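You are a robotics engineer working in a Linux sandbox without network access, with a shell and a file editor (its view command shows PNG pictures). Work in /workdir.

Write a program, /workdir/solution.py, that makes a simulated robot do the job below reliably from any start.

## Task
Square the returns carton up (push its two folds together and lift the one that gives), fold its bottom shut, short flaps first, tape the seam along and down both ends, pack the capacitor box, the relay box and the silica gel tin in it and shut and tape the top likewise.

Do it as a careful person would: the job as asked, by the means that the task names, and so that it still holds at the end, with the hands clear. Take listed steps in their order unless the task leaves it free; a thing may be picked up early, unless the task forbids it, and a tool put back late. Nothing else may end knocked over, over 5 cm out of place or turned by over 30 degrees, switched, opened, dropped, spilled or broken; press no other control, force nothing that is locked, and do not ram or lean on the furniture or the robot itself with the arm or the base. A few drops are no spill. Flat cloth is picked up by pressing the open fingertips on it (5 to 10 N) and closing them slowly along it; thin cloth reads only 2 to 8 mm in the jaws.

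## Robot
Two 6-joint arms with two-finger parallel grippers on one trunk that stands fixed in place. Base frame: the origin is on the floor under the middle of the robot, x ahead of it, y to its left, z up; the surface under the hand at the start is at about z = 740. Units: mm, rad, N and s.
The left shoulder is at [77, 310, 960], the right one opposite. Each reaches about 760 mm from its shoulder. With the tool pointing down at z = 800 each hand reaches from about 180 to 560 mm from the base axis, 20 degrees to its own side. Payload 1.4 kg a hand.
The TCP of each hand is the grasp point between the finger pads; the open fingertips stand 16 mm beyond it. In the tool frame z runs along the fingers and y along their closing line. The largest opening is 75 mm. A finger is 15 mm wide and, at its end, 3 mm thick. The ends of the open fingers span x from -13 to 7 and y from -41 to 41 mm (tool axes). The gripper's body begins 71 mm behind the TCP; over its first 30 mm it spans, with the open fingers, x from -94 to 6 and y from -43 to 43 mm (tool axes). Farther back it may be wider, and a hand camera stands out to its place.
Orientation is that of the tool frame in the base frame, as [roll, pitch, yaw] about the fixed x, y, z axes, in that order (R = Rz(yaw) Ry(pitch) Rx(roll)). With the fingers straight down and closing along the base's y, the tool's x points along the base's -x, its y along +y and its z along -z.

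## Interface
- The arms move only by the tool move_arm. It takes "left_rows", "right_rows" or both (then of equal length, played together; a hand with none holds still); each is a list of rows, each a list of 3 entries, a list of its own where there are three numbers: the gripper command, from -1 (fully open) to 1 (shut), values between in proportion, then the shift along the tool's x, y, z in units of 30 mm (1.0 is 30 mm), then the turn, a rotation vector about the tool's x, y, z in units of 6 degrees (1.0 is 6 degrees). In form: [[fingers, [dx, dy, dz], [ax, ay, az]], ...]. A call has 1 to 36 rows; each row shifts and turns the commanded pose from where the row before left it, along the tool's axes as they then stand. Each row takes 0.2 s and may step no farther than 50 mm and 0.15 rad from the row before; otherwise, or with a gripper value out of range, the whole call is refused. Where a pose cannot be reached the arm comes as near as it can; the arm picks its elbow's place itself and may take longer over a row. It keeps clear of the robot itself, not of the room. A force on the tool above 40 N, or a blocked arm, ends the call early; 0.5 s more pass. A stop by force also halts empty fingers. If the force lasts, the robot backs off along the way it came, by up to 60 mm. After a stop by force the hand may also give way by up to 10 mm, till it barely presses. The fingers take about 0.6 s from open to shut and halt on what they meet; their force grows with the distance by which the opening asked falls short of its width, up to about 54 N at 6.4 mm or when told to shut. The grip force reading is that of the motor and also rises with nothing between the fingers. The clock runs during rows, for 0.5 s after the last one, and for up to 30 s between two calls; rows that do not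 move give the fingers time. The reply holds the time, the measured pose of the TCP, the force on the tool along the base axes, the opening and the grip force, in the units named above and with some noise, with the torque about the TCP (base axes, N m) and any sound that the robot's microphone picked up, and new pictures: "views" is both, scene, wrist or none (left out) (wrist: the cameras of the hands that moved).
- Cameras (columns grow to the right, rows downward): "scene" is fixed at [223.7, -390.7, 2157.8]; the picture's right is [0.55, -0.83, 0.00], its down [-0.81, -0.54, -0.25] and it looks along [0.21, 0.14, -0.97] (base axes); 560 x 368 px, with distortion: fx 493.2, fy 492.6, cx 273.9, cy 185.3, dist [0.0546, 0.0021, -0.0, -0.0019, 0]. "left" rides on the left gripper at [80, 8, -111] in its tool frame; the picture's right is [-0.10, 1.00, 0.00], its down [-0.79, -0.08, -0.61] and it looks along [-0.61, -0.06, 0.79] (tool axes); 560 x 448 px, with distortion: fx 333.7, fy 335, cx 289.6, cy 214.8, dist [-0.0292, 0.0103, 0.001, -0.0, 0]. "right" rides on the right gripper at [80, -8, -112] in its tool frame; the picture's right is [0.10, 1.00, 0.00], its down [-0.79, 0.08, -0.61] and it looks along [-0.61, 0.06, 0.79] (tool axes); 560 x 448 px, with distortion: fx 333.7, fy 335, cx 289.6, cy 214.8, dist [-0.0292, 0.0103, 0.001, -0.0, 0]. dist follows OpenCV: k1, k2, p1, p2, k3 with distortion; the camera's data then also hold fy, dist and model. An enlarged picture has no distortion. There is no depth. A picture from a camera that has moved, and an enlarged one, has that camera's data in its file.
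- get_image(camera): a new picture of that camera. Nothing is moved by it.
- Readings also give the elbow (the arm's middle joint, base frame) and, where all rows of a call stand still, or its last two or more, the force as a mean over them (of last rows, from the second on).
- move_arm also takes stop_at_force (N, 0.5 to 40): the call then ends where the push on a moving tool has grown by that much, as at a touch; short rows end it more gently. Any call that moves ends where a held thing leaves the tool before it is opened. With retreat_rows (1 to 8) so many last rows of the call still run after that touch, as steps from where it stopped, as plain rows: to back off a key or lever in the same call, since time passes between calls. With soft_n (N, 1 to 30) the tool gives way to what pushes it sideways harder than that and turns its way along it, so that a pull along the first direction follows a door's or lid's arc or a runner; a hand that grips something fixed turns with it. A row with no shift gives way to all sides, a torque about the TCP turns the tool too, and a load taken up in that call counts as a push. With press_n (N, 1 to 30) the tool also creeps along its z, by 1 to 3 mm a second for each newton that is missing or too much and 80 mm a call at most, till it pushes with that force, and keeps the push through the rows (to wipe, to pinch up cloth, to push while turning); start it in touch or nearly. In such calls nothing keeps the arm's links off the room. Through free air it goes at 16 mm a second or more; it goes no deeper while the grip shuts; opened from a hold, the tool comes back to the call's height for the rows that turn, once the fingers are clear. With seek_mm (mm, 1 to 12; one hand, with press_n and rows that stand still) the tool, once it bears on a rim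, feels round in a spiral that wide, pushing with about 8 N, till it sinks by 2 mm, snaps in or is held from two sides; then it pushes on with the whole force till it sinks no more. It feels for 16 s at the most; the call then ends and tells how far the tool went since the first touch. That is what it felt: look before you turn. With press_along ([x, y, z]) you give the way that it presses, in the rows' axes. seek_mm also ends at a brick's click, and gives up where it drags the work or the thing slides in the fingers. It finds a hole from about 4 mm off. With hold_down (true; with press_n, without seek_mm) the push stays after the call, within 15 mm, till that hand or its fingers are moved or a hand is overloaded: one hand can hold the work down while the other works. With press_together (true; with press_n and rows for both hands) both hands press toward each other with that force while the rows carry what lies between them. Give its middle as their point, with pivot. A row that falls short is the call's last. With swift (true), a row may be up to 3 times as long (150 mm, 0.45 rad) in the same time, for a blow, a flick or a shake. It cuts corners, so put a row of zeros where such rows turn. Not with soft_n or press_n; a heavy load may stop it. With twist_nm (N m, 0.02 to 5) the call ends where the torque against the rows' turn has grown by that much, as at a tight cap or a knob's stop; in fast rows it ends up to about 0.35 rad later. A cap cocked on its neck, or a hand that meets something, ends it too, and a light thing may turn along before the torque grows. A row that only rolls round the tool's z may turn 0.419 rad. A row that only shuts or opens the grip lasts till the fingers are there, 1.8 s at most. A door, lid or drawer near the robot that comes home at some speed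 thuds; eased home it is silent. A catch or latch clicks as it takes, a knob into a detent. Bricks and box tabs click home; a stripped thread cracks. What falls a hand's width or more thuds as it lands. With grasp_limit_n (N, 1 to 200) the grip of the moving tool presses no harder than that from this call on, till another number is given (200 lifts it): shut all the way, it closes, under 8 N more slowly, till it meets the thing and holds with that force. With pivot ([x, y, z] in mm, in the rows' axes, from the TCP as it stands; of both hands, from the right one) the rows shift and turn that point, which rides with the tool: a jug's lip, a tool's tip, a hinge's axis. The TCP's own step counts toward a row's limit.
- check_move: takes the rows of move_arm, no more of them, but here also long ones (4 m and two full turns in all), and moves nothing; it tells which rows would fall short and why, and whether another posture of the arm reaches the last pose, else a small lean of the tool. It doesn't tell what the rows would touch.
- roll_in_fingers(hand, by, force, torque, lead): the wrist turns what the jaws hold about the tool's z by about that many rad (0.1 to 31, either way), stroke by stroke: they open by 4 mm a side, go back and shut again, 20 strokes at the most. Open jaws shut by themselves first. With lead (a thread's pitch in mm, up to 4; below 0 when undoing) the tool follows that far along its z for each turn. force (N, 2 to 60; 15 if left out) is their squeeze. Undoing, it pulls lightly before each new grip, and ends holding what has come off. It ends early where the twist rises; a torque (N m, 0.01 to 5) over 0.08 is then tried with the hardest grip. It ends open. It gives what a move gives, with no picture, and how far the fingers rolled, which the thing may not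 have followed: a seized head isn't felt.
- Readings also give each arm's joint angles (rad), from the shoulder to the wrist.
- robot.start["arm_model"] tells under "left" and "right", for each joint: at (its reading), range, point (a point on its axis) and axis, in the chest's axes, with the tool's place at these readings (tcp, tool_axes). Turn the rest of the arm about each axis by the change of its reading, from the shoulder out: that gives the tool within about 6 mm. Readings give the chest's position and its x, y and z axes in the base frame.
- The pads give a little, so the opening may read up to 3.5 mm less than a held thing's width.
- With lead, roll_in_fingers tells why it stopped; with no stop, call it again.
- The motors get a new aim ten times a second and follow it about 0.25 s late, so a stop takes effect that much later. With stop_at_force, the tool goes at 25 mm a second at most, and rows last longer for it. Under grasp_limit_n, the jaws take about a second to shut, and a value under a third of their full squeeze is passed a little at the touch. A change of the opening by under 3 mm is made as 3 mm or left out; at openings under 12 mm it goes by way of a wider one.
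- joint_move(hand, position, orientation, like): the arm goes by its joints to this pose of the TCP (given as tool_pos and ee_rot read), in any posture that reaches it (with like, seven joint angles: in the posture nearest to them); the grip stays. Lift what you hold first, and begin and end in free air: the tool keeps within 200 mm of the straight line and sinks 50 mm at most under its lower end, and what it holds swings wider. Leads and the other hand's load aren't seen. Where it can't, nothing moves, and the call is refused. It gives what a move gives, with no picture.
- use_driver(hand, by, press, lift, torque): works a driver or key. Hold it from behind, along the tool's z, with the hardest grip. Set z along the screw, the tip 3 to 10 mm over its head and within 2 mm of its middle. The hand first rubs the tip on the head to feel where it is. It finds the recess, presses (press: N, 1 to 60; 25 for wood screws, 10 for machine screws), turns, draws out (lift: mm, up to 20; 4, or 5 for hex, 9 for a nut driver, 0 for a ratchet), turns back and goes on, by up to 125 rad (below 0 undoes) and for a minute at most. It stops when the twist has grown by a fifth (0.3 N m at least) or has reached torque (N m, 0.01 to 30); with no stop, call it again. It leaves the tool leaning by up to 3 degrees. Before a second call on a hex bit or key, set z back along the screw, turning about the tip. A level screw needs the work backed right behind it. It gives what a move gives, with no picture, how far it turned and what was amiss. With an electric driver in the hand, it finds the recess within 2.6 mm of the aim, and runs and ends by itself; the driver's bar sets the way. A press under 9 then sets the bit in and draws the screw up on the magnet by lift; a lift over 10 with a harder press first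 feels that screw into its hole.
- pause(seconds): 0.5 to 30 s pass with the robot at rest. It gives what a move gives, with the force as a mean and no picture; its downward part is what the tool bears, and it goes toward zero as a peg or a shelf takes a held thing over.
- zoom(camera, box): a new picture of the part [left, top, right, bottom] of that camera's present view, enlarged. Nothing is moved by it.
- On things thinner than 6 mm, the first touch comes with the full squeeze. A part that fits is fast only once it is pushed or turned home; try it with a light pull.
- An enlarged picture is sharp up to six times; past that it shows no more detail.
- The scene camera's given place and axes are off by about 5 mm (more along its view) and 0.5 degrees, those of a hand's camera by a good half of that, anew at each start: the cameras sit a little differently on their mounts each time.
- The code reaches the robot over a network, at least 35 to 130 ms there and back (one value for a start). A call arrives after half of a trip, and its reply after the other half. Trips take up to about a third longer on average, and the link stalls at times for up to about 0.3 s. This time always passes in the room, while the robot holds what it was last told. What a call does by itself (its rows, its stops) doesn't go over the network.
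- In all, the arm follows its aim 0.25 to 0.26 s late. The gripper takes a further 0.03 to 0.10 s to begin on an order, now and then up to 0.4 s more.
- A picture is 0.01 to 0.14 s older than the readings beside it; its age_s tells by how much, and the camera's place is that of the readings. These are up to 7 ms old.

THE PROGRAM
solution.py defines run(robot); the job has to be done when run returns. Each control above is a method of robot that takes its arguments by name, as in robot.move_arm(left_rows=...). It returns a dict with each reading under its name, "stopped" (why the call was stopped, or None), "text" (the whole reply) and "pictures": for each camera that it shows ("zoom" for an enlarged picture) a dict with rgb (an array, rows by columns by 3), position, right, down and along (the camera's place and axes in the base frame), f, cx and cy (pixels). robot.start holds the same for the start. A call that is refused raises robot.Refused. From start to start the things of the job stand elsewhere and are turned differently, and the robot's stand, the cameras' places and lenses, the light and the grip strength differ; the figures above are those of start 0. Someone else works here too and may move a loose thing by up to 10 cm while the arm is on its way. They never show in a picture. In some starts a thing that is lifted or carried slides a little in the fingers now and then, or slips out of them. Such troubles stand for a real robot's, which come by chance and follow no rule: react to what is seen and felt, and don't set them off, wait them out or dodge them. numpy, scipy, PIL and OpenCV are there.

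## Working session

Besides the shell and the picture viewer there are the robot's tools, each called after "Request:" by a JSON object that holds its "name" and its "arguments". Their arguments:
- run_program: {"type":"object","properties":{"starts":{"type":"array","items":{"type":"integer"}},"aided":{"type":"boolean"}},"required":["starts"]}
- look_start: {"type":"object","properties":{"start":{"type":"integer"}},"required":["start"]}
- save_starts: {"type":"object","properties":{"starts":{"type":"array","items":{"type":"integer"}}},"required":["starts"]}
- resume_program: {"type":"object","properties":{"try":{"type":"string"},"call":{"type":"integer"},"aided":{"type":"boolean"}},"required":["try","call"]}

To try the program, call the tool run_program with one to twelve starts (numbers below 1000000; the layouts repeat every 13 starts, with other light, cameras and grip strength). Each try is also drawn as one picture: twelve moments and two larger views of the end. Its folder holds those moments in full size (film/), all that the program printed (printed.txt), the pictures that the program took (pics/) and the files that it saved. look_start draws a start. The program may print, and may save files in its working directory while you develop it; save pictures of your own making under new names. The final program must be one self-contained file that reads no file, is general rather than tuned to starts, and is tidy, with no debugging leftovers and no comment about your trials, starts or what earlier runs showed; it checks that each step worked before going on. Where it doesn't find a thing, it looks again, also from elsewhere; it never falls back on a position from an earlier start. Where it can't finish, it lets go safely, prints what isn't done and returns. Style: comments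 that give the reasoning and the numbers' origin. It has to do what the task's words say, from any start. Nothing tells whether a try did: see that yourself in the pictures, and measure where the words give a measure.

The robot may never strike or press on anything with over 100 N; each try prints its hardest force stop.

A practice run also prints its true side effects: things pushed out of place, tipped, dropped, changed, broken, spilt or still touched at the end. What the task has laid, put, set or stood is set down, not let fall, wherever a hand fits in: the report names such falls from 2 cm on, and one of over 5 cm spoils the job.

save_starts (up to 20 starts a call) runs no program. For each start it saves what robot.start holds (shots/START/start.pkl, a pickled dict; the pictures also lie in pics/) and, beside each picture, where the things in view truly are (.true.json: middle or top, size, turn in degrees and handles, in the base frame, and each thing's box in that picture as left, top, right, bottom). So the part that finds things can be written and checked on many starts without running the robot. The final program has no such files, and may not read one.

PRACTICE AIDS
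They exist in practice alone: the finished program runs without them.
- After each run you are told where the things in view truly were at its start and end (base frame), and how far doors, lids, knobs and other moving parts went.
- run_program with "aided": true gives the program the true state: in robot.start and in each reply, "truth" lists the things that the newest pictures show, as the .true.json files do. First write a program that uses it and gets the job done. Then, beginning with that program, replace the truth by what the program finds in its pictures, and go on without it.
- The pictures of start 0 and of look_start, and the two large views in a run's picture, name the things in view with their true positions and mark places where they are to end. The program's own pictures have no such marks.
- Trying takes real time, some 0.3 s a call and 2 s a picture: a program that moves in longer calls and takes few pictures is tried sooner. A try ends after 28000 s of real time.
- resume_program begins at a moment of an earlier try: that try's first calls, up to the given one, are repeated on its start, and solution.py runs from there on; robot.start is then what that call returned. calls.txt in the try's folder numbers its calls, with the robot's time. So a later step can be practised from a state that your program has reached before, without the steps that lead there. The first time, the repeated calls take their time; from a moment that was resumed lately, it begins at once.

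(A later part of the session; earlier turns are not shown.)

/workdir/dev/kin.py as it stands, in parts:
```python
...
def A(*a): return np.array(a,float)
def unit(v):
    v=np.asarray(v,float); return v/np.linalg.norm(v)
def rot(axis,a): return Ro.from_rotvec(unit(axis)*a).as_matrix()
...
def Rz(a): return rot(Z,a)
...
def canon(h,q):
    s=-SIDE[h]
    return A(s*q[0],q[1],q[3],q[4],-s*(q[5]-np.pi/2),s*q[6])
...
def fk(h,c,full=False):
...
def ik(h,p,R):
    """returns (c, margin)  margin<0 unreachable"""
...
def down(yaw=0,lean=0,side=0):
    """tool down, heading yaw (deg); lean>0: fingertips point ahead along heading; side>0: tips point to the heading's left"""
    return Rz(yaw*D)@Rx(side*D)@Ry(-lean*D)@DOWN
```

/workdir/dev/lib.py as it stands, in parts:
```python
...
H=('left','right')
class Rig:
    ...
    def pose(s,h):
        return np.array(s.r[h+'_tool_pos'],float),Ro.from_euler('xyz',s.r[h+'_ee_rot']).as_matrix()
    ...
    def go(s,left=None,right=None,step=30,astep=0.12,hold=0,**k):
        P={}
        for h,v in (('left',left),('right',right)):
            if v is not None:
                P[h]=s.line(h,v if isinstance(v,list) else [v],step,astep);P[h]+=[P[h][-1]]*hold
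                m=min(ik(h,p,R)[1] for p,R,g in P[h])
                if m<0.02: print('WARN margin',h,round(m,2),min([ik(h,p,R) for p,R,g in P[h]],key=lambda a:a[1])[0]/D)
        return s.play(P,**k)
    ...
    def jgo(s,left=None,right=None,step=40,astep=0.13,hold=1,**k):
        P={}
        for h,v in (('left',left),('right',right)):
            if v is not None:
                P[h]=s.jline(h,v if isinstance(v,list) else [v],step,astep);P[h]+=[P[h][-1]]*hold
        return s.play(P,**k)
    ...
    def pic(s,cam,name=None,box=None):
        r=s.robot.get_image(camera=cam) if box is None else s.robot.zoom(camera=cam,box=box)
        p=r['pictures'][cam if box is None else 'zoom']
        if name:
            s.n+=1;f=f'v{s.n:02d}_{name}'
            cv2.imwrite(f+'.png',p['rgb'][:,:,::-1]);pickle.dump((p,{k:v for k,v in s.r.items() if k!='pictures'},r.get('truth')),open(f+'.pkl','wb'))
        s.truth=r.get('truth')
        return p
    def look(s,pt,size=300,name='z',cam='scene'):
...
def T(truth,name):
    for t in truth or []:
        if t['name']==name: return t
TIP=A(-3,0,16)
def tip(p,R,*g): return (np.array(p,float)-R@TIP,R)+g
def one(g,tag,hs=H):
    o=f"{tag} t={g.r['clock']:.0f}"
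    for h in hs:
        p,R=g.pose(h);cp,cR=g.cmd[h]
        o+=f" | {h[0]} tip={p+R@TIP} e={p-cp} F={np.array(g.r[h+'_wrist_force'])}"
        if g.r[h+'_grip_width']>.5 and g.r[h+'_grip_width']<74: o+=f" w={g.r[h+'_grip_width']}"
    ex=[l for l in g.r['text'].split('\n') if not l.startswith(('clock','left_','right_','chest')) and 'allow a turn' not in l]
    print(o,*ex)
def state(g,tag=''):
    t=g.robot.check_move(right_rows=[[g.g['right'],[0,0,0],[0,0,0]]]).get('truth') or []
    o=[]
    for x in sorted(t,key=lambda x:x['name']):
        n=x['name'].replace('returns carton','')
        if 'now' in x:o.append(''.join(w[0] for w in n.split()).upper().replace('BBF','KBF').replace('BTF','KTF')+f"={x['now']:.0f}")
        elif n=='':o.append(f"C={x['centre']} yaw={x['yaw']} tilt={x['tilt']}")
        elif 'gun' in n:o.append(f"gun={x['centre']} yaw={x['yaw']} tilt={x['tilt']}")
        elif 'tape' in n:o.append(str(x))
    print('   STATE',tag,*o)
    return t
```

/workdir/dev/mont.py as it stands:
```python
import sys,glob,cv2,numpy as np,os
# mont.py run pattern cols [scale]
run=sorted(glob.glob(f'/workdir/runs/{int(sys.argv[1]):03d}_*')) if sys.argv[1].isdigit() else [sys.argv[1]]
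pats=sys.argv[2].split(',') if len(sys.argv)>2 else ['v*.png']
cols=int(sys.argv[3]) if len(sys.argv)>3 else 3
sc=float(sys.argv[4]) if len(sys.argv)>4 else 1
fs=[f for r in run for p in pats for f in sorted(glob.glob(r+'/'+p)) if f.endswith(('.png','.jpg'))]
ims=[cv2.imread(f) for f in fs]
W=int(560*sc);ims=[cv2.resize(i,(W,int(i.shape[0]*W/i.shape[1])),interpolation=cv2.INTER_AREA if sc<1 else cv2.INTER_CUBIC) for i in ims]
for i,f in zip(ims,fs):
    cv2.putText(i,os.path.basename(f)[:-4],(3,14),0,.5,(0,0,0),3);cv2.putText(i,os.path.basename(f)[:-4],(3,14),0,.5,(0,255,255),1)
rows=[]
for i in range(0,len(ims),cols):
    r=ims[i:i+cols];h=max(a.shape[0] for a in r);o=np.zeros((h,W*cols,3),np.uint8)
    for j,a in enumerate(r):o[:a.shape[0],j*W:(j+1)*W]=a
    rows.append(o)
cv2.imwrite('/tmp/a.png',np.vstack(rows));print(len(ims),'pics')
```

View /tmp/a.png

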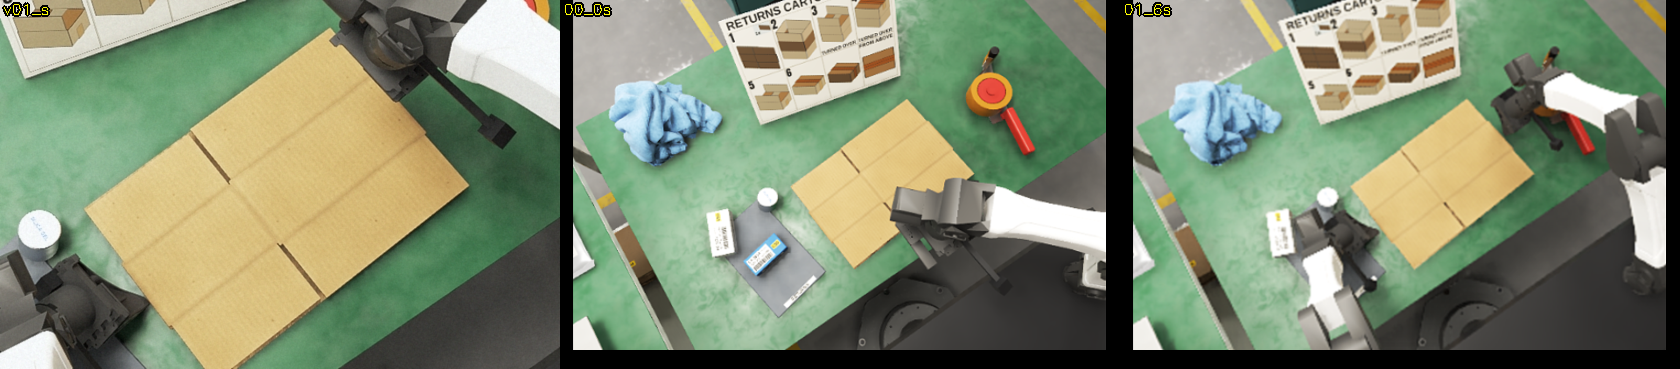

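```bash
cd /workdir; sed -n 17,26p runs/007_start6/printed.txt | cut -c1-400; cat > dev/stiff.py <<'E'
import sys,glob
from lib import *
def load(f):
    o=[];fh=open(f,'rb')
    while True:
        try:o.append(pickle.load(fh))
        except EOFError:return o
def jac(h,c,pt=None):
    p,R,P,Ax=fk(h,c,True);P=[P[0],P[1],P[2],P[3],P[4],P[4]]
    if pt is not None:p=pt
    return np.array([np.r_[np.cross(a,(p-o)/1000),a] for a,o in zip(Ax,P)]).T
if __name__=='__main__':
  np.set_printoptions(precision=2)
  for cmd,r in load(glob.glob(f'/workdir/runs/{int(sys.argv[1]):03d}_*/log.pkl')[0])[:int(sys.argv[2])]:
    for h in H[1:]:
        c=canon(h,r[h+'_joint angles']);cc=ik(h,*cmd[h])[0]
        tau=jac(h,c).T@np.r_[r[h+'_wrist_force'],r[h+'_ft_torque']]
        print(h,(c-cc)/D,tau,tau/(c-cc))
E
cd dev; python3 stiff.py 7 11
```

```text
60 t=22 | l tip=[479.8 118.4 742.6] e=[-0.6  4.8  2.7] F=[-1.   7.1  9.8] | r tip=[ 515.7 -255.2  886.6] e=[  7.  -48.   -0.2] F=[ -0.1 -15.2   4.5]
   STATE  gun=[496.0, -468.0, 769.0] yaw=-12.0 tilt=0 C=[491.0, 7.0, 783.0] yaw=-85.0 tilt=20 KBF=0 KTF=0 BW=178 FBF=0 FTF=0 LBF=0 LTF=0 LW=2
75 t=25 | l tip=[479.8 119.  742.4] e=[-0.6  5.3  2.5] F=[-1.9 10.5 10. ] | r tip=[ 514.1 -241.   909.6] e=[  8.7 -72.7   5.7] F=[  0.1 -22.7   8.3]
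   STATE  gun=[496.0, -468.0, 769.0] yaw=-12.0 tilt=0 C=[490.0, 10.0, 790.0] yaw=-85.0 tilt=24 KBF=0 KTF=0 BW=178 FBF=0 FTF=0 LBF=0 LTF=0 LW=2
STOPPED ['stops so far: 1', 'stopped in row 7 (right hand): the arm was blocked (hand on something outside); the commanded pose is now the measured one']
90 t=27 | l tip=[479.6 120.7 742.8] e=[-0.8  7.   3. ] F=[-1.5  0.4  1.4] | r tip=[ 509.2 -242.4  921.1] e=[0. 0. 0.] F=[-2.5 -0.3  0.2] stops so far: 1 stopped in row 7 (right hand): the arm was blocked (hand on something outside); the commanded pose is now the measured one
   STATE  gun=[496.0, -468.0, 769.0] yaw=-12.0 tilt=0 C=[490.0, -1.0, 742.0] yaw=-86.0 tilt=0 KBF=0 KTF=0 BW=178 FBF=-0 FTF=-0 LBF=0 LTF=0 LW=2
90 t=31 | l tip=[479.3 120.5 742.6] e=[-1.1  6.8  2.8] F=[-1.4 -0.2  2. ] | r tip=[ 504.4 -109.9  913. ] e=[3.4 9.4 3.3] F=[-2.3 -1.6 -0.9] stops so far: 1
   STATE bent gun=[496.0, -468.0, 769.0] yaw=-12.0 tilt=0 C=[490.0, -1.0, 742.0] yaw=-86.0 tilt=0 KBF=0 KTF=0 BW=178 FBF=-0 FTF=-0 LBF=0 LTF=0 LW=2
90 t=36 | l tip=[479.2 120.4 742.4] e=[-1.2  6.7  2.6] F=[-1.1  0.   1.1] | r tip=[ 514.2 -221.7  869.5] e=[ 3.4 10.3 -1.2] F=[-0.6 -0.7  0. ] stops so far: 1
right [ 0.2  -0.21  0.52 -0.28 -0.23  0.16] [ 0.06 -0.45 -0.2   0.06  0.01 -0.02] [ 17.91 119.76 -21.95 -11.81  -2.63  -5.49]
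right [ 0.14 -0.35  0.09  0.17 -0.23  0.16] [-0.64 -2.39 -1.27 -0.05 -0.13 -0.07] [-264.23  391.09 -769.43  -18.25   32.62  -24.56]
right [-0.64 -0.64  0.04 -0.04 -5.25 -2.14] [-3.2  -3.4  -2.29 -0.51 -1.13 -0.33] [  288.35   305.76 -3327.78   690.69    12.36     8.84]
right [-0.41 -0.01  0.34 -0.65 -3.13 -1.39] [-1.81  0.18 -0.28 -0.34 -0.72 -0.28] [ 254.08 -764.6   -47.18   29.65   13.25   11.5 ]
right [-0.63  0.06  0.04 -0.76 -4.66 -2.05] [-2.76  0.7   0.36 -0.01 -1.1  -0.32] [251.11 665.3  530.59   0.41  13.56   9.02]
right [-0.8  -0.09  0.05 -0.82 -5.89 -2.55] [-3.47 -0.23 -0.43 -0.3  -1.3  -0.41] [ 248.94  136.25 -511.52   21.06   12.66    9.24]
right [-0.82 -0.02  0.13 -0.79 -7.51 -3.07] [-4.96 -0.33 -0.6  -0.4  -1.87 -0.56] [ 346.39 1227.15 -271.49   29.2    14.23   10.44]
right [-0.8   0.05 -0.02 -0.58 -7.   -2.83] [-3.73 -0.5  -1.   -0.67 -1.56 -0.47] [ 266.07 -532.69 2723.42   66.08   12.77    9.56]
right [-0.76  0.02 -0.01 -0.67 -6.53 -2.44] [-3.3  -0.44 -0.98 -0.7  -1.36 -0.37] [  249.79 -1677.4   6044.97    59.44    11.91     8.62]
right [-0.85 -0.18  0.15 -0.61 -8.03 -3.18] [-5.01 -0.65 -0.64 -0.29 -1.96 -0.6 ] [ 335.9   206.62 -246.26   27.83   13.98   10.73]
right [ -1.28  -0.24  -0.17   0.26 -12.11  -4.66] [-6.8  -1.75 -0.65  0.43 -2.71 -0.74] [305.12 420.23 223.04  93.2   12.83   9.04]
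```

```bash
cd /workdir; cat >> dev/lib.py <<'E'
KQ=A(300,350,350,40,13,10)
def jac(h,c,pt=None):
    p,R,P,Ax=fk(h,c,True);P=[P[0],P[1],P[2],P[3],P[4],P[4]]
    if pt is not None:p=pt
    return np.array([np.r_[np.cross(a,(p-o)/1000),a] for a,o in zip(Ax,P)]).T
def push(h,w,F,pt=None):
    """command that makes the hand, standing at w, push with F (N) at pt (default: fingertip)"""
    c=ik(h,w[0],w[1])[0]
    if pt is None:pt=w[0]+w[1]@TIP
    return fk(h,c+jac(h,c,pt)[:3].T@np.asarray(F,float)/KQ)+tuple(w[2:])
def quiet():
    import sys
    sys.stdout=open('out.txt','w',buffering=1)
E
cat > solution.py <<'E'
import sys; sys.path.insert(0,'/workdir/dev')
from lib import *
def run(robot):
    quiet()
    g=Rig(robot)
    C=A(491,-7,740);yaw=5
    u=Rz((yaw-90)*D)@X;v=np.cross(Z,u)
    P=lambda a,b,c:C+a*u+b*v+c*Z
    RL=down(yaw,5,-25);RR=down(yaw,15,5)
    g.jgo(left=tip(P(-130,0,120),RL,1),right=tip(P(305,0,120),RR,1),hold=2)
    g.go(left=tip(P(-130,0,2),RL),right=tip(P(305,0,3),RR),hold=2,step=15);one(g,'down')
    L=lambda f:push('left',tip(P(-123,0,1.5),RL),f*u-5*Z)
    def at(a,f):
        c=A(120+170*np.cos(a*D),170*np.sin(a*D));d=unit(c-A(-120,0));c=c+d*3+A(0,1)
        return push('right',tip(P(c[0],0,c[1]),RR),-f*(d[0]*u+d[1]*Z))
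    g.go(left=L(0),right=at(0,5),hold=2,step=4);one(g,'push')
    for a,f in ((8,8),(10,12),(10,16),(10,20),(10,24),(10,28)):
        g.go(left=L(f*.7),right=at(a,f),hold=1,step=6);one(g,(a,f));t=state(g)
        if T(t,'returns carton left wall')['now']>4:break
    else:
        g.pic('left','l');g.pic('right','r');return
    for a,f in ((14,10),(20,8),(30,6),(45,5),(60,5),(75,5),(90,5)):
        g.go(left=L(f*.5),right=at(a,f),hold=1,step=6);one(g,a);state(g)
    g.look(P(85,0,50),450,'s')
    for top in (90,100,110):
        g.go(right=[at(a,5) for a in range(70,top+1,10)],hold=3,step=8);one(g,top);state(g,'bent')
        g.look(P(85,0,50),450,'s')
        g.go(right=[at(a,0) for a in range(top,45,-10)],hold=1,step=8);one(g,top);state(g,'free')
        robot.pause(seconds=5);state(g,'5 s later')
E
sed -i "s/        elif 'gun' in n:o.append/        elif 'gun' in n and GUN:o.append/; s/^TIP=A/GUN=False\nTIP=A/" dev/lib.py
cat > dev/o.sh <<'E'
#!/bin/bash
for d in /workdir/runs/$(printf %03d $1)_*; do cat $d/out.txt; tail -n 12 $d/printed.txt; done | cut -c1-${2:-260}
E
chmod +x dev/o.sh
```

```text
(no output)
```

Request:
{"name": "run_program", "arguments": {"starts": [6], "aided": true}}

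```text
start 6: the program ran to its end; ended at 18 s after 17 calls; force stops 0; side effects: w carton is still touched; w carton right is still touched; picture: runs/008_start6/film.png
truly, at the start (base frame, mm): returns carton middle [491.0, -7.0, 742.0], turned -85.0 degrees; capacitor box middle [599.0, 328.0, 769.0], turned -21.0 degrees; returns carton inside top [446.0, -11.0, 828.0], turned -85.0 degrees; relay box middle [494.0, 263.0, 766.0], turned -79.0 degrees; silica gel tin middle [611.0, 190.0, 769.0], turned -178.0 degrees; returns carton front bottom flap middle [397.0, -15.0, 742.0], turned to 0.0 degrees (shut 90.0, open 0.0); returns carton left bottom flap middle [398.0, 21.0, 749.0], turned to 0.0 degrees (shut 90.0, open 0.0); returns carton back bottom flap middle [412.0, -184.0, 752.0], turned to 0.0 degrees (shut 90.0, open 0.0); returns carton left wall middle [488.0, 28.0, 749.0], turned to 2.0 degrees (shut 90.0, open 0.0); returns carton back wall middle [505.0, -176.0, 752.0], turned to 178.0 degrees (shut 90.0, open 0.0); returns carton left top flap middle [578.0, 36.0, 749.0], turned to 0.0 degrees (shut 90.0, open 0.0); returns carton front top flap middle [584.0, 1.0, 742.0], turned to 0.0 degrees (shut 90.0, open 0.0); returns board middle [492.0, 263.0, 744.0], turned -79.0 degrees; returns carton back top flap middle [599.0, -168.0, 752.0], turned to 0.0 degrees (shut 90.0, open 0.0)
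truly, at the end (base frame, mm): returns carton middle [493.0, 2.0, 749.0], turned -84.0 degrees; capacitor box middle [599.0, 328.0, 769.0], turned -21.0 degrees; returns carton inside top [448.0, 3.0, 835.0], turned -84.0 degrees; relay box middle [494.0, 263.0, 766.0], turned -79.0 degrees; silica gel tin middle [611.0, 190.0, 769.0], turned -178.0 degrees; returns carton right wall middle [513.0, -201.0, 763.0], turned to 2.0 degrees (shut 90.0, open 0.0); returns carton left wall middle [489.0, 38.0, 753.0], turned to 2.0 degrees (shut 90.0, open 0.0); returns carton right bottom flap middle [423.0, -210.0, 763.0], turned to -0.0 degrees (shut 90.0, open 0.0); returns carton left bottom flap middle [400.0, 29.0, 753.0], turned to 0.0 degrees (shut 90.0, open 0.0); returns carton back wall middle [509.0, -166.0, 768.0], turned to 178.0 degrees (shut 90.0, open 0.0); returns carton left top flap middle [579.0, 46.0, 753.0], turned to 0.0 degrees (shut 90.0, open 0.0); returns board middle [492.0, 263.0, 744.0], turned -79.0 degrees; returns carton back bottom flap middle [416.0, -175.0, 768.0], turned to 0.0 degrees (shut 90.0, open 0.0); returns carton front bottom flap middle [399.0, -7.0, 749.0], turned to 0.0 degrees (shut 90.0, open 0.0); returns carton back top flap middle [603.0, -157.0, 768.0], turned to 0.0 degrees (shut 90.0, open 0.0); returns carton front top flap middle [586.0, 11.0, 749.0], turned to 0.0 degrees (shut 90.0, open 0.0)
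truly, parts that move: returns carton front bottom flap turns from 90 (shut) to 0 (open) degrees: 0 at the start, 0 to 0 on the way, 0 at the end; returns carton left bottom flap turns from 90 (shut) to 0 (open) degrees: 0 at the start, 0 to 0 on the way, 0 at the end; returns carton back bottom flap turns from 90 (shut) to 0 (open) degrees: 0 at the start, 0 to 0 on the way, 0 at the end; returns carton left wall turns from 90 (shut) to 0 (open) degrees: 2 at the start, 2 to 2 on the way, 2 at the end; returns carton back wall turns from 90 (shut) to 0 (open) degrees: 178 at the start, 178 to 178 on the way, 178 at the end; returns carton left top flap turns from 90 (shut) to 0 (open) degrees: 0 at the start, 0 to 0 on the way, 0 at the end; returns carton front top flap turns from 90 (shut) to 0 (open) degrees: 0 at the start, 0 to 0 on the way, 0 at the end; returns carton back top flap turns from 90 (shut) to 0 (open) degrees: 0 at the start, 0 to 0 on the way, 0 at the end
```

```bash
cd /workdir; dev/o.sh 8
```

```text
down t=6 | l tip=[479.7 122.9 743.6] e=[-0.   0.3  1.6] F=[-0.3 -0.4  1.1] | r tip=[ 516.9 -310.2  744.3] e=[-0.7  0.6  1.3] F=[-0.4 -1.4  3.5]
push t=9 | l tip=[478.2 120.9 740.7] e=[-0.7 -0.2  5. ] F=[-2.3  3.   7.4] | r tip=[ 516.8 -301.4  744. ] e=[  1.7 -18.2   1.8] F=[-1.1 -5.3  6. ]
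(8, 8) t=11 | l tip=[477.5 119.3 741.5] e=[ 0.1 11.9 -0.4] F=[1.3 8.3 7.5] | r tip=[ 516.6 -284.9  763.5] e=[  2.9 -13.5  -3.4] F=[ 1.2 -4.7 -1.1]
   STATE  {'name': 'red tape gun', 'centre': [496.0, -468.0, 769.0], 'size': [307.0, 125.0, 58.0], 'yaw': -12.0, 'tilt': 0, 'foot_top_z': [740.0, 798.0], 'handles': [[401.0, -465.0, 769.0]]} C=[491.0, 2.0, 747.0] yaw=-85.0 tilt=2 KBF=0 KTF=0 BW=178 FBF=0 FTF=0
(10, 12) t=12 | l tip=[477.6 118.  741.7] e=[ 0.9 17.2 -3.6] F=[-2.4  9.6  4.4] | r tip=[ 517.3 -282.6  769.8] e=[  5.4 -24.5  -4.9] F=[ 2.  -9.5 -1.2]
   STATE  {'name': 'red tape gun', 'centre': [496.0, -468.0, 769.0], 'size': [307.0, 125.0, 58.0], 'yaw': -12.0, 'tilt': 0, 'foot_top_z': [740.0, 798.0], 'handles': [[401.0, -465.0, 769.0]]} C=[491.0, 2.0, 748.0] yaw=-85.0 tilt=3 KBF=0 KTF=0 BW=178 FBF=0 FTF=0
(10, 16) t=14 | l tip=[477.3 117.4 741.6] e=[ 1.7 23.2 -7.2] F=[-0.3 13.1  7. ] | r tip=[ 518.8 -281.3  770.6] e=[  8.9 -35.5  -6.4] F=[ -1.  -11.4   0.6]
   STATE  {'name': 'red tape gun', 'centre': [496.0, -468.0, 769.0], 'size': [307.0, 125.0, 58.0], 'yaw': -12.0, 'tilt': 0, 'foot_top_z': [740.0, 798.0], 'handles': [[401.0, -465.0, 769.0]]} C=[492.0, 2.0, 749.0] yaw=-85.0 tilt=3 KBF=0 KTF=0 BW=178 FBF=0 FTF=0
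(10, 20) t=15 | l tip=[476.9 116.3 742.2] e=[  2.3  28.6 -10.4] F=[ 3.  15.8  6.4] | r tip=[ 518.7 -279.5  770.4] e=[ 11.1 -45.7  -9.5] F=[ -2.7 -14.2   0.6]
   STATE  {'name': 'red tape gun', 'centre': [496.0, -468.0, 769.0], 'size': [307.0, 125.0, 58.0], 'yaw': -12.0, 'tilt': 0, 'foot_top_z': [740.0, 798.0], 'handles': [[401.0, -465.0, 769.0]]} C=[492.0, 2.0, 749.0] yaw=-85.0 tilt=3 KBF=0 KTF=0 BW=178 FBF=0 FTF=0
(10, 24) t=17 | l tip=[476.8 115.9 742.6] e=[  3.4  34.5 -13.8] F=[ 1.5 15.5  4.3] | r tip=[ 519.8 -277.2  770.9] e=[ 14.6 -55.2 -12.5] F=[  0.1 -18.9   1.2]
   STATE  {'name': 'red tape gun', 'centre': [496.0, -468.0, 769.0], 'size': [307.0, 125.0, 58.0], 'yaw': -12.0, 'tilt': 0, 'foot_top_z': [740.0, 798.0], 'handles': [[401.0, -465.0, 769.0]]} C=[492.0, 2.0, 749.0] yaw=-85.0 tilt=3 KBF=0 KTF=0 BW=178 FBF=0 FTF=0
(10, 28) t=18 | l tip=[476.6 115.1 742.4] e=[  4.3  39.9 -18.1] F=[-0.7 19.4  5.7] | r tip=[ 520.3 -276.   770.6] e=[ 17.6 -65.4 -16.9] F=[  2.  -22.3   0.8]
   STATE  {'name': 'red tape gun', 'centre': [496.0, -468.0, 769.0], 'size': [307.0, 125.0, 58.0], 'yaw': -12.0, 'tilt': 0, 'foot_top_z': [740.0, 798.0], 'handles': [[401.0, -465.0, 769.0]]} C=[493.0, 2.0, 749.0] yaw=-84.0 tilt=3 KBF=0 KTF=0 BW=178 FBF=0 FTF=0
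```

```bash
cd /workdir; python3 dev/mont.py 8 'v*.png' 2; cp /tmp/a.png /tmp/b.png; sed -i "s/        elif 'tape' in n:o.append(str(x))/        elif 'tape' in n and 'gun' not in n:o.append(str(x))/" dev/lib.py
cat >> dev/lib.py <<'E'
CAM={'left':A(80,8,-111),'right':A(80,-8,-112)}
def campose(h,target,direction,dist,minz=760,rolls=range(-180,180,10),ups=(12,20,27)):
    """tool pose that puts the camera at target - dist*direction with the target in the free upper part of the picture"""
    d=unit(direction);cp=np.array(target,float)-dist*d;best=None
    for up in ups:
      dt=A(-np.sin((38-up)*D),0,np.cos((38-up)*D))
      B=np.column_stack([dt,Y,np.cross(dt,Y)])
      for r in rolls:
        e=unit(np.cross(Z,d)) if abs(d[2])<.99 else Y;e=rot(d,r*D)@e
        R=np.column_stack([d,e,np.cross(d,e)])@B.T;p=cp-R@CAM[h]
        pts=[p+R@A(x,y,z) for x,y,z in [(0,41,16),(0,-41,16),(-94,70,-71),(-94,-70,-71),(6,70,-71),(6,-70,-71),(-44,0,-200)]]
        if min(q[2] for q in pts)<minz:continue
        m=ik(h,p,R)[1]
        if best is None or m>best[0]:best=(m,p,R)
    if best is None or best[0]<.03:print('WARN campose',best and best[0])
    return best[1],best[2]
E
cat > solution.py <<'E'
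import sys; sys.path.insert(0,'/workdir/dev')
from lib import *
def run(robot):
    quiet()
    g=Rig(robot)
    C=A(491,-7,740);yaw=5
    u=Rz((yaw-90)*D)@X;v=np.cross(Z,u)
    P=lambda a,b,c:C+a*u+b*v+c*Z
    def view(h,t,d,dist,size=50,minz=765):
        w=campose(h,t,d,dist,minz);up=A(0,0,60)
        p=g.cmd[h][0]
        g.jgo(**{h:[(p+up*(p[2]<850),g.cmd[h][1]),(w[0]+up,w[1]),w]})
        g.look(t,size,h,cam=h)
    view('right',P(290,-50,7),v*1-Z*.25+u*-.1,220)
    view('right',P(290,-136,7),v*1-Z*.2+u*-.0,170)
    view('right',P(290,-50,7),-u-Z*.4+v*.5,150)
    view('right',P(80,-136,7),v*1-Z*.2+u*-.0,170,90)
    view('left',P(-120,-50,5),v*1-Z*.25+u*.1,220)
    view('left',P(-120,-50,5),v*1-Z*.6+u*.6,170,minz=800)
    G=A(496,-468,769);gx=Rz(-12*D)@X;gy=np.cross(Z,gx)
    g.jgo(right=([400,-400,900],down(0,10)))
    t=G+gx*135-gy*40
    view('right',t,-Z+.3*gx,220,130,810)
    view('right',t,-Z*.7-gy+.3*gx,200,130,810)
    view('right',G-gx*60,-Z*.5-gy+.3*gx,220,200,810)
    g.jgo(right=([250,-200,900],down(0,10)))
    for a in (-90,30,120):g.look(G+gx*a-gy*20,150,'g')
E
```

```text
2 pics
```

Request:
{"name": "run_program", "arguments": {"starts": [6]}}

```text
start 6: the program ran to its end; ended at 45 s after 32 calls; force stops 0; side effects: none; picture: runs/009_start6/film.png
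truly, at the start (base frame, mm): returns carton middle [491.0, -7.0, 742.0], turned -85.0 degrees; capacitor box middle [599.0, 328.0, 769.0], turned -21.0 degrees; returns carton inside top [446.0, -11.0, 828.0], turned -85.0 degrees; relay box middle [494.0, 263.0, 766.0], turned -79.0 degrees; silica gel tin middle [611.0, 190.0, 769.0], turned -178.0 degrees; returns carton front bottom flap middle [397.0, -15.0, 742.0], turned to 0.0 degrees (shut 90.0, open 0.0); returns carton left bottom flap middle [398.0, 21.0, 749.0], turned to 0.0 degrees (shut 90.0, open 0.0); returns carton back bottom flap middle [412.0, -184.0, 752.0], turned to 0.0 degrees (shut 90.0, open 0.0); returns carton left wall middle [488.0, 28.0, 749.0], turned to 2.0 degrees (shut 90.0, open 0.0); returns carton back wall middle [505.0, -176.0, 752.0], turned to 178.0 degrees (shut 90.0, open 0.0); returns carton left top flap middle [578.0, 36.0, 749.0], turned to 0.0 degrees (shut 90.0, open 0.0); returns carton front top flap middle [584.0, 1.0, 742.0], turned to 0.0 degrees (shut 90.0, open 0.0); returns board middle [492.0, 263.0, 744.0], turned -79.0 degrees; returns carton back top flap middle [599.0, -168.0, 752.0], turned to 0.0 degrees (shut 90.0, open 0.0)
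truly, at the end (base frame, mm): returns carton middle [499.0, -12.0, 742.0], turned -82.0 degrees; capacitor box middle [599.0, 328.0, 769.0], turned -21.0 degrees; returns carton inside top [454.0, -19.0, 829.0], turned -82.0 degrees; relay box middle [494.0, 263.0, 766.0], turned -79.0 degrees; silica gel tin middle [611.0, 190.0, 769.0], turned -178.0 degrees; returns carton left bottom flap middle [405.0, 10.0, 749.0], turned to 0.0 degrees (shut 90.0, open 0.0); returns carton left wall middle [494.0, 22.0, 749.0], turned to 2.0 degrees (shut 90.0, open 0.0); returns carton front bottom flap middle [406.0, -26.0, 742.0], turned to 0.0 degrees (shut 90.0, open 0.0); returns board middle [492.0, 263.0, 744.0], turned -79.0 degrees; returns carton left top flap middle [583.0, 35.0, 749.0], turned to 0.0 degrees (shut 90.0, open 0.0); returns carton front top flap middle [591.0, 1.0, 742.0], turned to 0.0 degrees (shut 90.0, open 0.0); returns carton back bottom flap middle [430.0, -194.0, 751.0], turned to 0.4 degrees (shut 90.0, open 0.0); returns carton right bottom flap middle [439.0, -228.0, 745.0], turned to -0.1 degrees (shut 90.0, open 0.0); returns carton back wall middle [523.0, -180.0, 752.0], turned to 178.0 degrees (shut 90.0, open 0.0); returns carton back top flap middle [616.0, -167.0, 752.0], turned to 0.0 degrees (shut 90.0, open 0.0); red tape gun middle [496.0, -468.0, 769.0], turned -12.0 degrees
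truly, parts that move: returns carton front bottom flap turns from 90 (shut) to 0 (open) degrees: 0 at the start, 0 to 0 on the way, 0 at the end; returns carton left bottom flap turns from 90 (shut) to 0 (open) degrees: 0 at the start, 0 to 0 on the way, 0 at the end; returns carton back bottom flap turns from 90 (shut) to 0 (open) degrees: 0 at the start, 0 to 0.4 on the way, 0.4 at the end; returns carton left wall turns from 90 (shut) to 0 (open) degrees: 2 at the start, 2 to 2 on the way, 2 at the end; returns carton back wall turns from 90 (shut) to 0 (open) degrees: 178 at the start, 178 to 178 on the way, 178 at the end; returns carton left top flap turns from 90 (shut) to 0 (open) degrees: 0 at the start, 0 to 0 on the way, 0 at the end; returns carton front top flap turns from 90 (shut) to 0 (open) degrees: 0 at the start, 0 to 0 on the way, 0 at the end; returns carton back top flap turns from 90 (shut) to 0 (open) degrees: 0 at the start, 0 to 0 on the way, 0 at the end
```

```bash
cd /workdir; dev/o.sh 9; python3 dev/mont.py 9 'v*.png' 3
```

```text
STOPPED ['left hand out of reach, approached as far as the arm can: row 16 (row 16: the arm would meet the other arm; short by 11.0 mm and 0.035 rad)']
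12 pics
```

View /tmp/a.png

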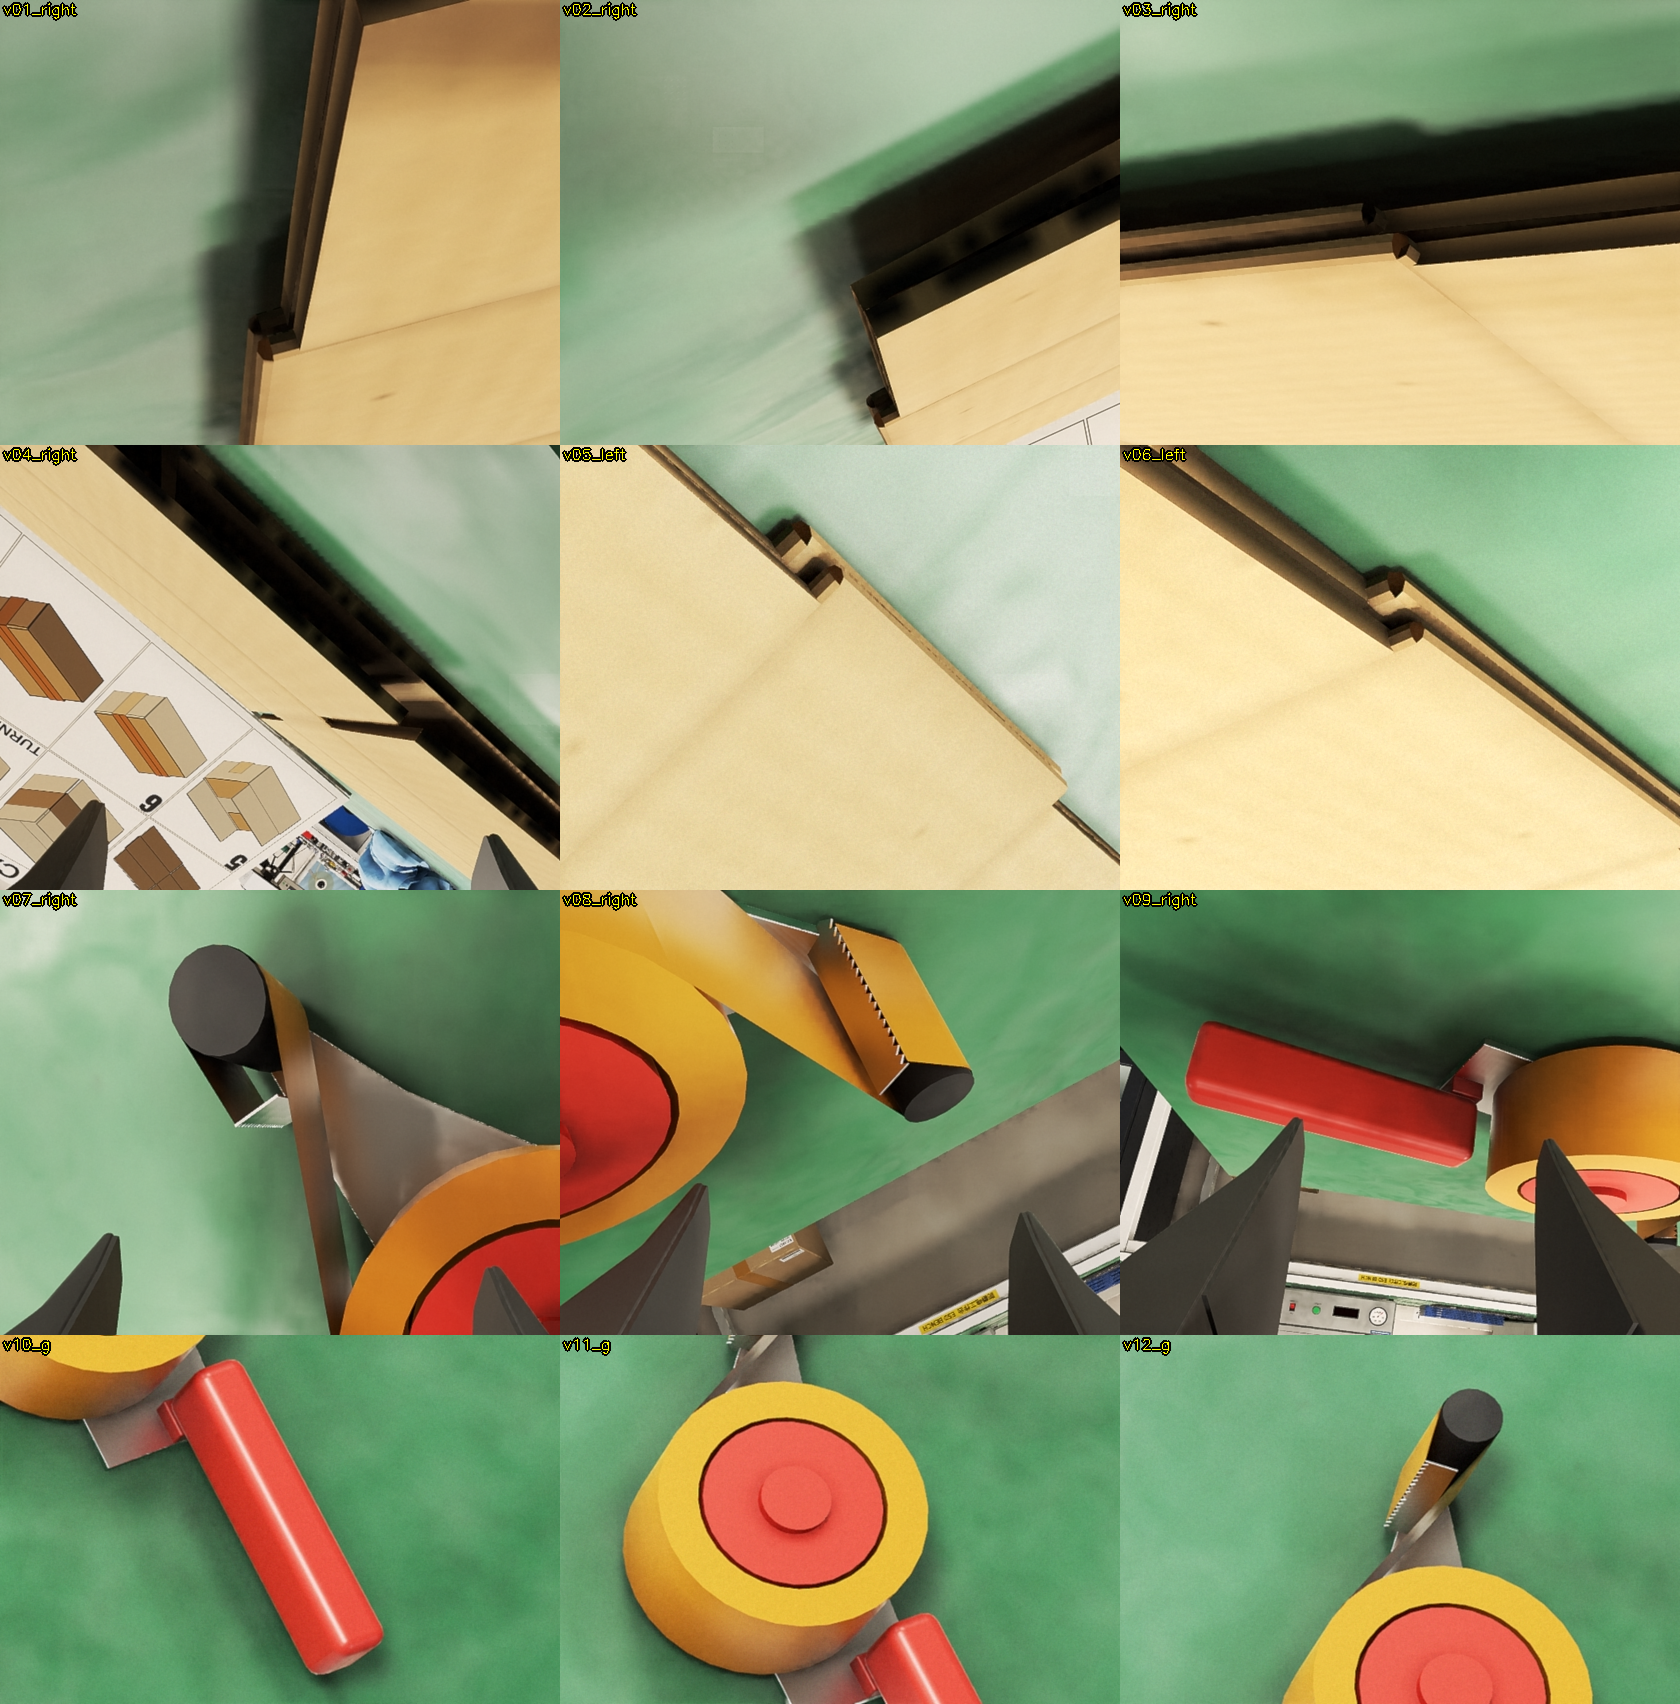

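```bash
cd /workdir; sed -i "s/^KQ=A(300,350,350,40,13,10)/KQ=A(280,350,350,30,11.5,9)/" dev/lib.py; cat > solution.py <<'E'
import sys; sys.path.insert(0,'/workdir/dev')
from lib import *
def run(robot):
    quiet()
    g=Rig(robot)
    def frame():
        t=T(state(g),'returns carton');return A(*t['centre'][:2],740),t['yaw']+90
    C,yaw=frame()
    u=Rz((yaw-90)*D)@X;v=np.cross(Z,u)
    P=lambda a,b,c:C+a*u+b*v+c*Z
    RL=down(yaw,5,-33);RR=down(yaw,15,40)
    g.jgo(left=tip(P(-130,0,120),RL,1),right=tip(P(305,0,120),RR,1),hold=2)
    L=lambda f:push('left',tip(P(-123,0,2),RL),f*u-4*Z)
    def at(z,f,du=0):
        c=A(293+du,z);d=unit(c-A(-120,0))
        return push('right',tip(P(c[0],0,c[1]),RR),-f*(d[0]*u+d[1]*Z))
    for z in (4,6,8,10,12):
        g.go(left=tip(P(-132,0,4),RL),right=at(z+4,0,12),hold=1,step=15)
        g.go(left=tip(P(-130,0,2),RL),right=at(z,0,12),hold=1,step=15)
        g.go(left=L(0),right=at(z,0,0),hold=1,step=4);one(g,'near')
        g.go(left=L(4),right=at(z,7,0),hold=1,step=4);one(g,'touch')
        g.look(g.pose('right')[0]+RR@TIP,50,f'z{z}',cam='right')
        for f in (12,17,22,27):
            g.go(left=L(f*.8),right=at(z+20,f),hold=1,step=6);one(g,(z,f));t=state(g)
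            if T(t,'returns carton left wall')['now']>4:
                g.look(g.pose('left')[0]+RL@TIP,50,f'left',cam='left')
                return
        g.go(left=L(4),right=at(z,7,0),hold=1,step=6)
E
```

```text
(no output)
```

Request:
{"name": "run_program", "arguments": {"starts": [6,19], "aided": true}}

```text
start 6: the program ran to its end; ended at 80 s after 77 calls; force stops 0; side effects: w carton left is still touched; picture: runs/010_start6/film.png
truly, at the start (base frame, mm): returns carton middle [491.0, -7.0, 742.0], turned -85.0 degrees; capacitor box middle [599.0, 328.0, 769.0], turned -21.0 degrees; returns carton inside top [446.0, -11.0, 828.0], turned -85.0 degrees; relay box middle [494.0, 263.0, 766.0], turned -79.0 degrees; silica gel tin middle [611.0, 190.0, 769.0], turned -178.0 degrees; returns carton front bottom flap middle [397.0, -15.0, 742.0], turned to 0.0 degrees (shut 90.0, open 0.0); returns carton left bottom flap middle [398.0, 21.0, 749.0], turned to 0.0 degrees (shut 90.0, open 0.0); returns carton back bottom flap middle [412.0, -184.0, 752.0], turned to 0.0 degrees (shut 90.0, open 0.0); returns carton left wall middle [488.0, 28.0, 749.0], turned to 2.0 degrees (shut 90.0, open 0.0); returns carton back wall middle [505.0, -176.0, 752.0], turned to 178.0 degrees (shut 90.0, open 0.0); returns carton left top flap middle [578.0, 36.0, 749.0], turned to 0.0 degrees (shut 90.0, open 0.0); returns carton front top flap middle [584.0, 1.0, 742.0], turned to 0.0 degrees (shut 90.0, open 0.0); returns board middle [492.0, 263.0, 744.0], turned -79.0 degrees; returns carton back top flap middle [599.0, -168.0, 752.0], turned to 0.0 degrees (shut 90.0, open 0.0)
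truly, at the end (base frame, mm): returns carton middle [488.0, -15.0, 742.0], turned -83.0 degrees; capacitor box middle [599.0, 328.0, 769.0], turned -21.0 degrees; returns carton inside top [444.0, -21.0, 828.0], turned -83.0 degrees; relay box middle [494.0, 263.0, 766.0], turned -79.0 degrees; silica gel tin middle [611.0, 190.0, 769.0], turned -178.0 degrees; returns carton right wall middle [514.0, -219.0, 745.0], turned to 2.0 degrees (shut 90.0, open 0.0); returns carton left wall middle [484.0, 20.0, 749.0], turned to 2.0 degrees (shut 90.0, open 0.0); returns carton back wall middle [510.0, -184.0, 752.0], turned to 178.0 degrees (shut 90.0, open 0.0); returns carton right bottom flap middle [425.0, -230.0, 745.0], turned to 0.0 degrees (shut 90.0, open 0.0); returns carton left top flap middle [573.0, 31.0, 749.0], turned to 0.0 degrees (shut 90.0, open 0.0); returns carton left bottom flap middle [394.0, 8.0, 749.0], turned to 0.0 degrees (shut 90.0, open 0.0); returns carton back bottom flap middle [417.0, -196.0, 752.0], turned to 0.0 degrees (shut 90.0, open 0.0); returns carton back top flap middle [603.0, -172.0, 752.0], turned to 0.0 degrees (shut 90.0, open 0.0); returns board middle [492.0, 263.0, 744.0], turned -79.0 degrees; returns carton front top flap middle [581.0, -3.0, 742.0], turned to 0.0 degrees (shut 90.0, open 0.0); returns carton front bottom flap middle [395.0, -27.0, 742.0], turned to 0.0 degrees (shut 90.0, open 0.0)
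truly, parts that move: returns carton front bottom flap turns from 90 (shut) to 0 (open) degrees: 0 at the start, 0 to 0 on the way, 0 at the end; returns carton left bottom flap turns from 90 (shut) to 0 (open) degrees: 0 at the start, 0 to 0 on the way, 0 at the end; returns carton back bottom flap turns from 90 (shut) to 0 (open) degrees: 0 at the start, 0 to 0 on the way, 0 at the end; returns carton left wall turns from 90 (shut) to 0 (open) degrees: 2 at the start, 2 to 2 on the way, 2 at the end; returns carton back wall turns from 90 (shut) to 0 (open) degrees: 178 at the start, 178 to 178 on the way, 178 at the end; returns carton left top flap turns from 90 (shut) to 0 (open) degrees: 0 at the start, 0 to 0 on the way, 0 at the end; returns carton front top flap turns from 90 (shut) to 0 (open) degrees: 0 at the start, 0 to 0 on the way, 0 at the end; returns carton back top flap turns from 90 (shut) to 0 (open) degrees: 0 at the start, 0 to 0 on the way, 0 at the end

start 19: the program ran to its end; ended at 13 s after 14 calls; force stops 0; side effects: w carton is still touched; w carton right is still touched; w carton back is still touched; picture: runs/010_start19/film.png
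truly, at the start (base frame, mm): returns carton middle [491.0, -7.0, 742.0], turned -85.0 degrees; capacitor box middle [599.0, 328.0, 769.0], turned -21.0 degrees; returns carton inside top [446.0, -10.0, 828.0], turned -85.0 degrees; relay box middle [494.0, 263.0, 766.0], turned -79.0 degrees; silica gel tin middle [611.0, 191.0, 769.0], turned -178.0 degrees; returns carton back bottom flap middle [412.0, -184.0, 752.0], turned to 0.0 degrees (shut 90.0, open 0.0); returns carton front bottom flap middle [397.0, -15.0, 742.0], turned to 0.0 degrees (shut 90.0, open 0.0); returns carton left bottom flap middle [398.0, 21.0, 749.0], turned to 0.0 degrees (shut 90.0, open 0.0); returns board middle [492.0, 263.0, 744.0], turned -79.0 degrees; returns carton back wall middle [505.0, -176.0, 752.0], turned to 178.0 degrees (shut 90.0, open 0.0); returns carton left wall middle [488.0, 28.0, 749.0], turned to 2.0 degrees (shut 90.0, open 0.0); returns carton back top flap middle [599.0, -168.0, 752.0], turned to 0.0 degrees (shut 90.0, open 0.0); returns carton front top flap middle [584.0, 1.0, 742.0], turned to 0.0 degrees (shut 90.0, open 0.0); returns carton left top flap middle [578.0, 36.0, 749.0], turned to 0.0 degrees (shut 90.0, open 0.0)
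truly, at the end (base frame, mm): returns carton middle [492.0, 2.0, 742.0], turned -84.0 degrees; capacitor box middle [599.0, 328.0, 769.0], turned -21.0 degrees; returns carton inside top [448.0, -3.0, 829.0], turned -84.0 degrees; relay box middle [494.0, 263.0, 766.0], turned -79.0 degrees; silica gel tin middle [611.0, 191.0, 769.0], turned -178.0 degrees; returns carton left wall middle [488.0, 38.0, 759.0], turned to 9.3 degrees (shut 90.0, open 0.0); returns carton right wall middle [513.0, -201.0, 756.0], turned to 9.3 degrees (shut 90.0, open 0.0); returns carton left bottom flap middle [399.0, 29.0, 759.0], turned to 0.0 degrees (shut 90.0, open 0.0); returns carton right bottom flap middle [424.0, -210.0, 756.0], turned to -0.0 degrees (shut 90.0, open 0.0); returns carton left top flap middle [578.0, 47.0, 759.0], turned to 0.0 degrees (shut 90.0, open 0.0); returns carton back wall middle [509.0, -165.0, 773.0], turned to 170.7 degrees (shut 90.0, open 0.0); returns board middle [492.0, 263.0, 744.0], turned -79.0 degrees; returns carton front bottom flap middle [399.0, -8.0, 742.0], turned to 0.0 degrees (shut 90.0, open 0.0); returns carton back bottom flap middle [416.0, -175.0, 773.0], turned to 0.0 degrees (shut 90.0, open 0.0); returns carton front top flap middle [585.0, 12.0, 742.0], turned to 0.0 degrees (shut 90.0, open 0.0); returns carton back top flap middle [603.0, -155.0, 773.0], turned to 0.0 degrees (shut 90.0, open 0.0)
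truly, parts that move: returns carton back bottom flap turns from 90 (shut) to 0 (open) degrees: 0 at the start, 0 to 0 on the way, 0 at the end; returns carton front bottom flap turns from 90 (shut) to 0 (open) degrees: 0 at the start, 0 to 0 on the way, 0 at the end; returns carton left bottom flap turns from 90 (shut) to 0 (open) degrees: 0 at the start, 0 to 0 on the way, 0 at the end; returns carton back wall turns from 90 (shut) to 0 (open) degrees: 178 at the start, 170.7 to 178 on the way, 170.7 at the end; returns carton left wall turns from 90 (shut) to 0 (open) degrees: 2 at the start, 2 to 9.3 on the way, 9.3 at the end; returns carton back top flap turns from 90 (shut) to 0 (open) degrees: 0 at the start, 0 to 0 on the way, 0 at the end; returns carton front top flap turns from 90 (shut) to 0 (open) degrees: 0 at the start, 0 to 0 on the way, 0 at the end; returns carton left top flap turns from 90 (shut) to 0 (open) degrees: 0 at the start, 0 to 0 on the way, 0 at the end
```

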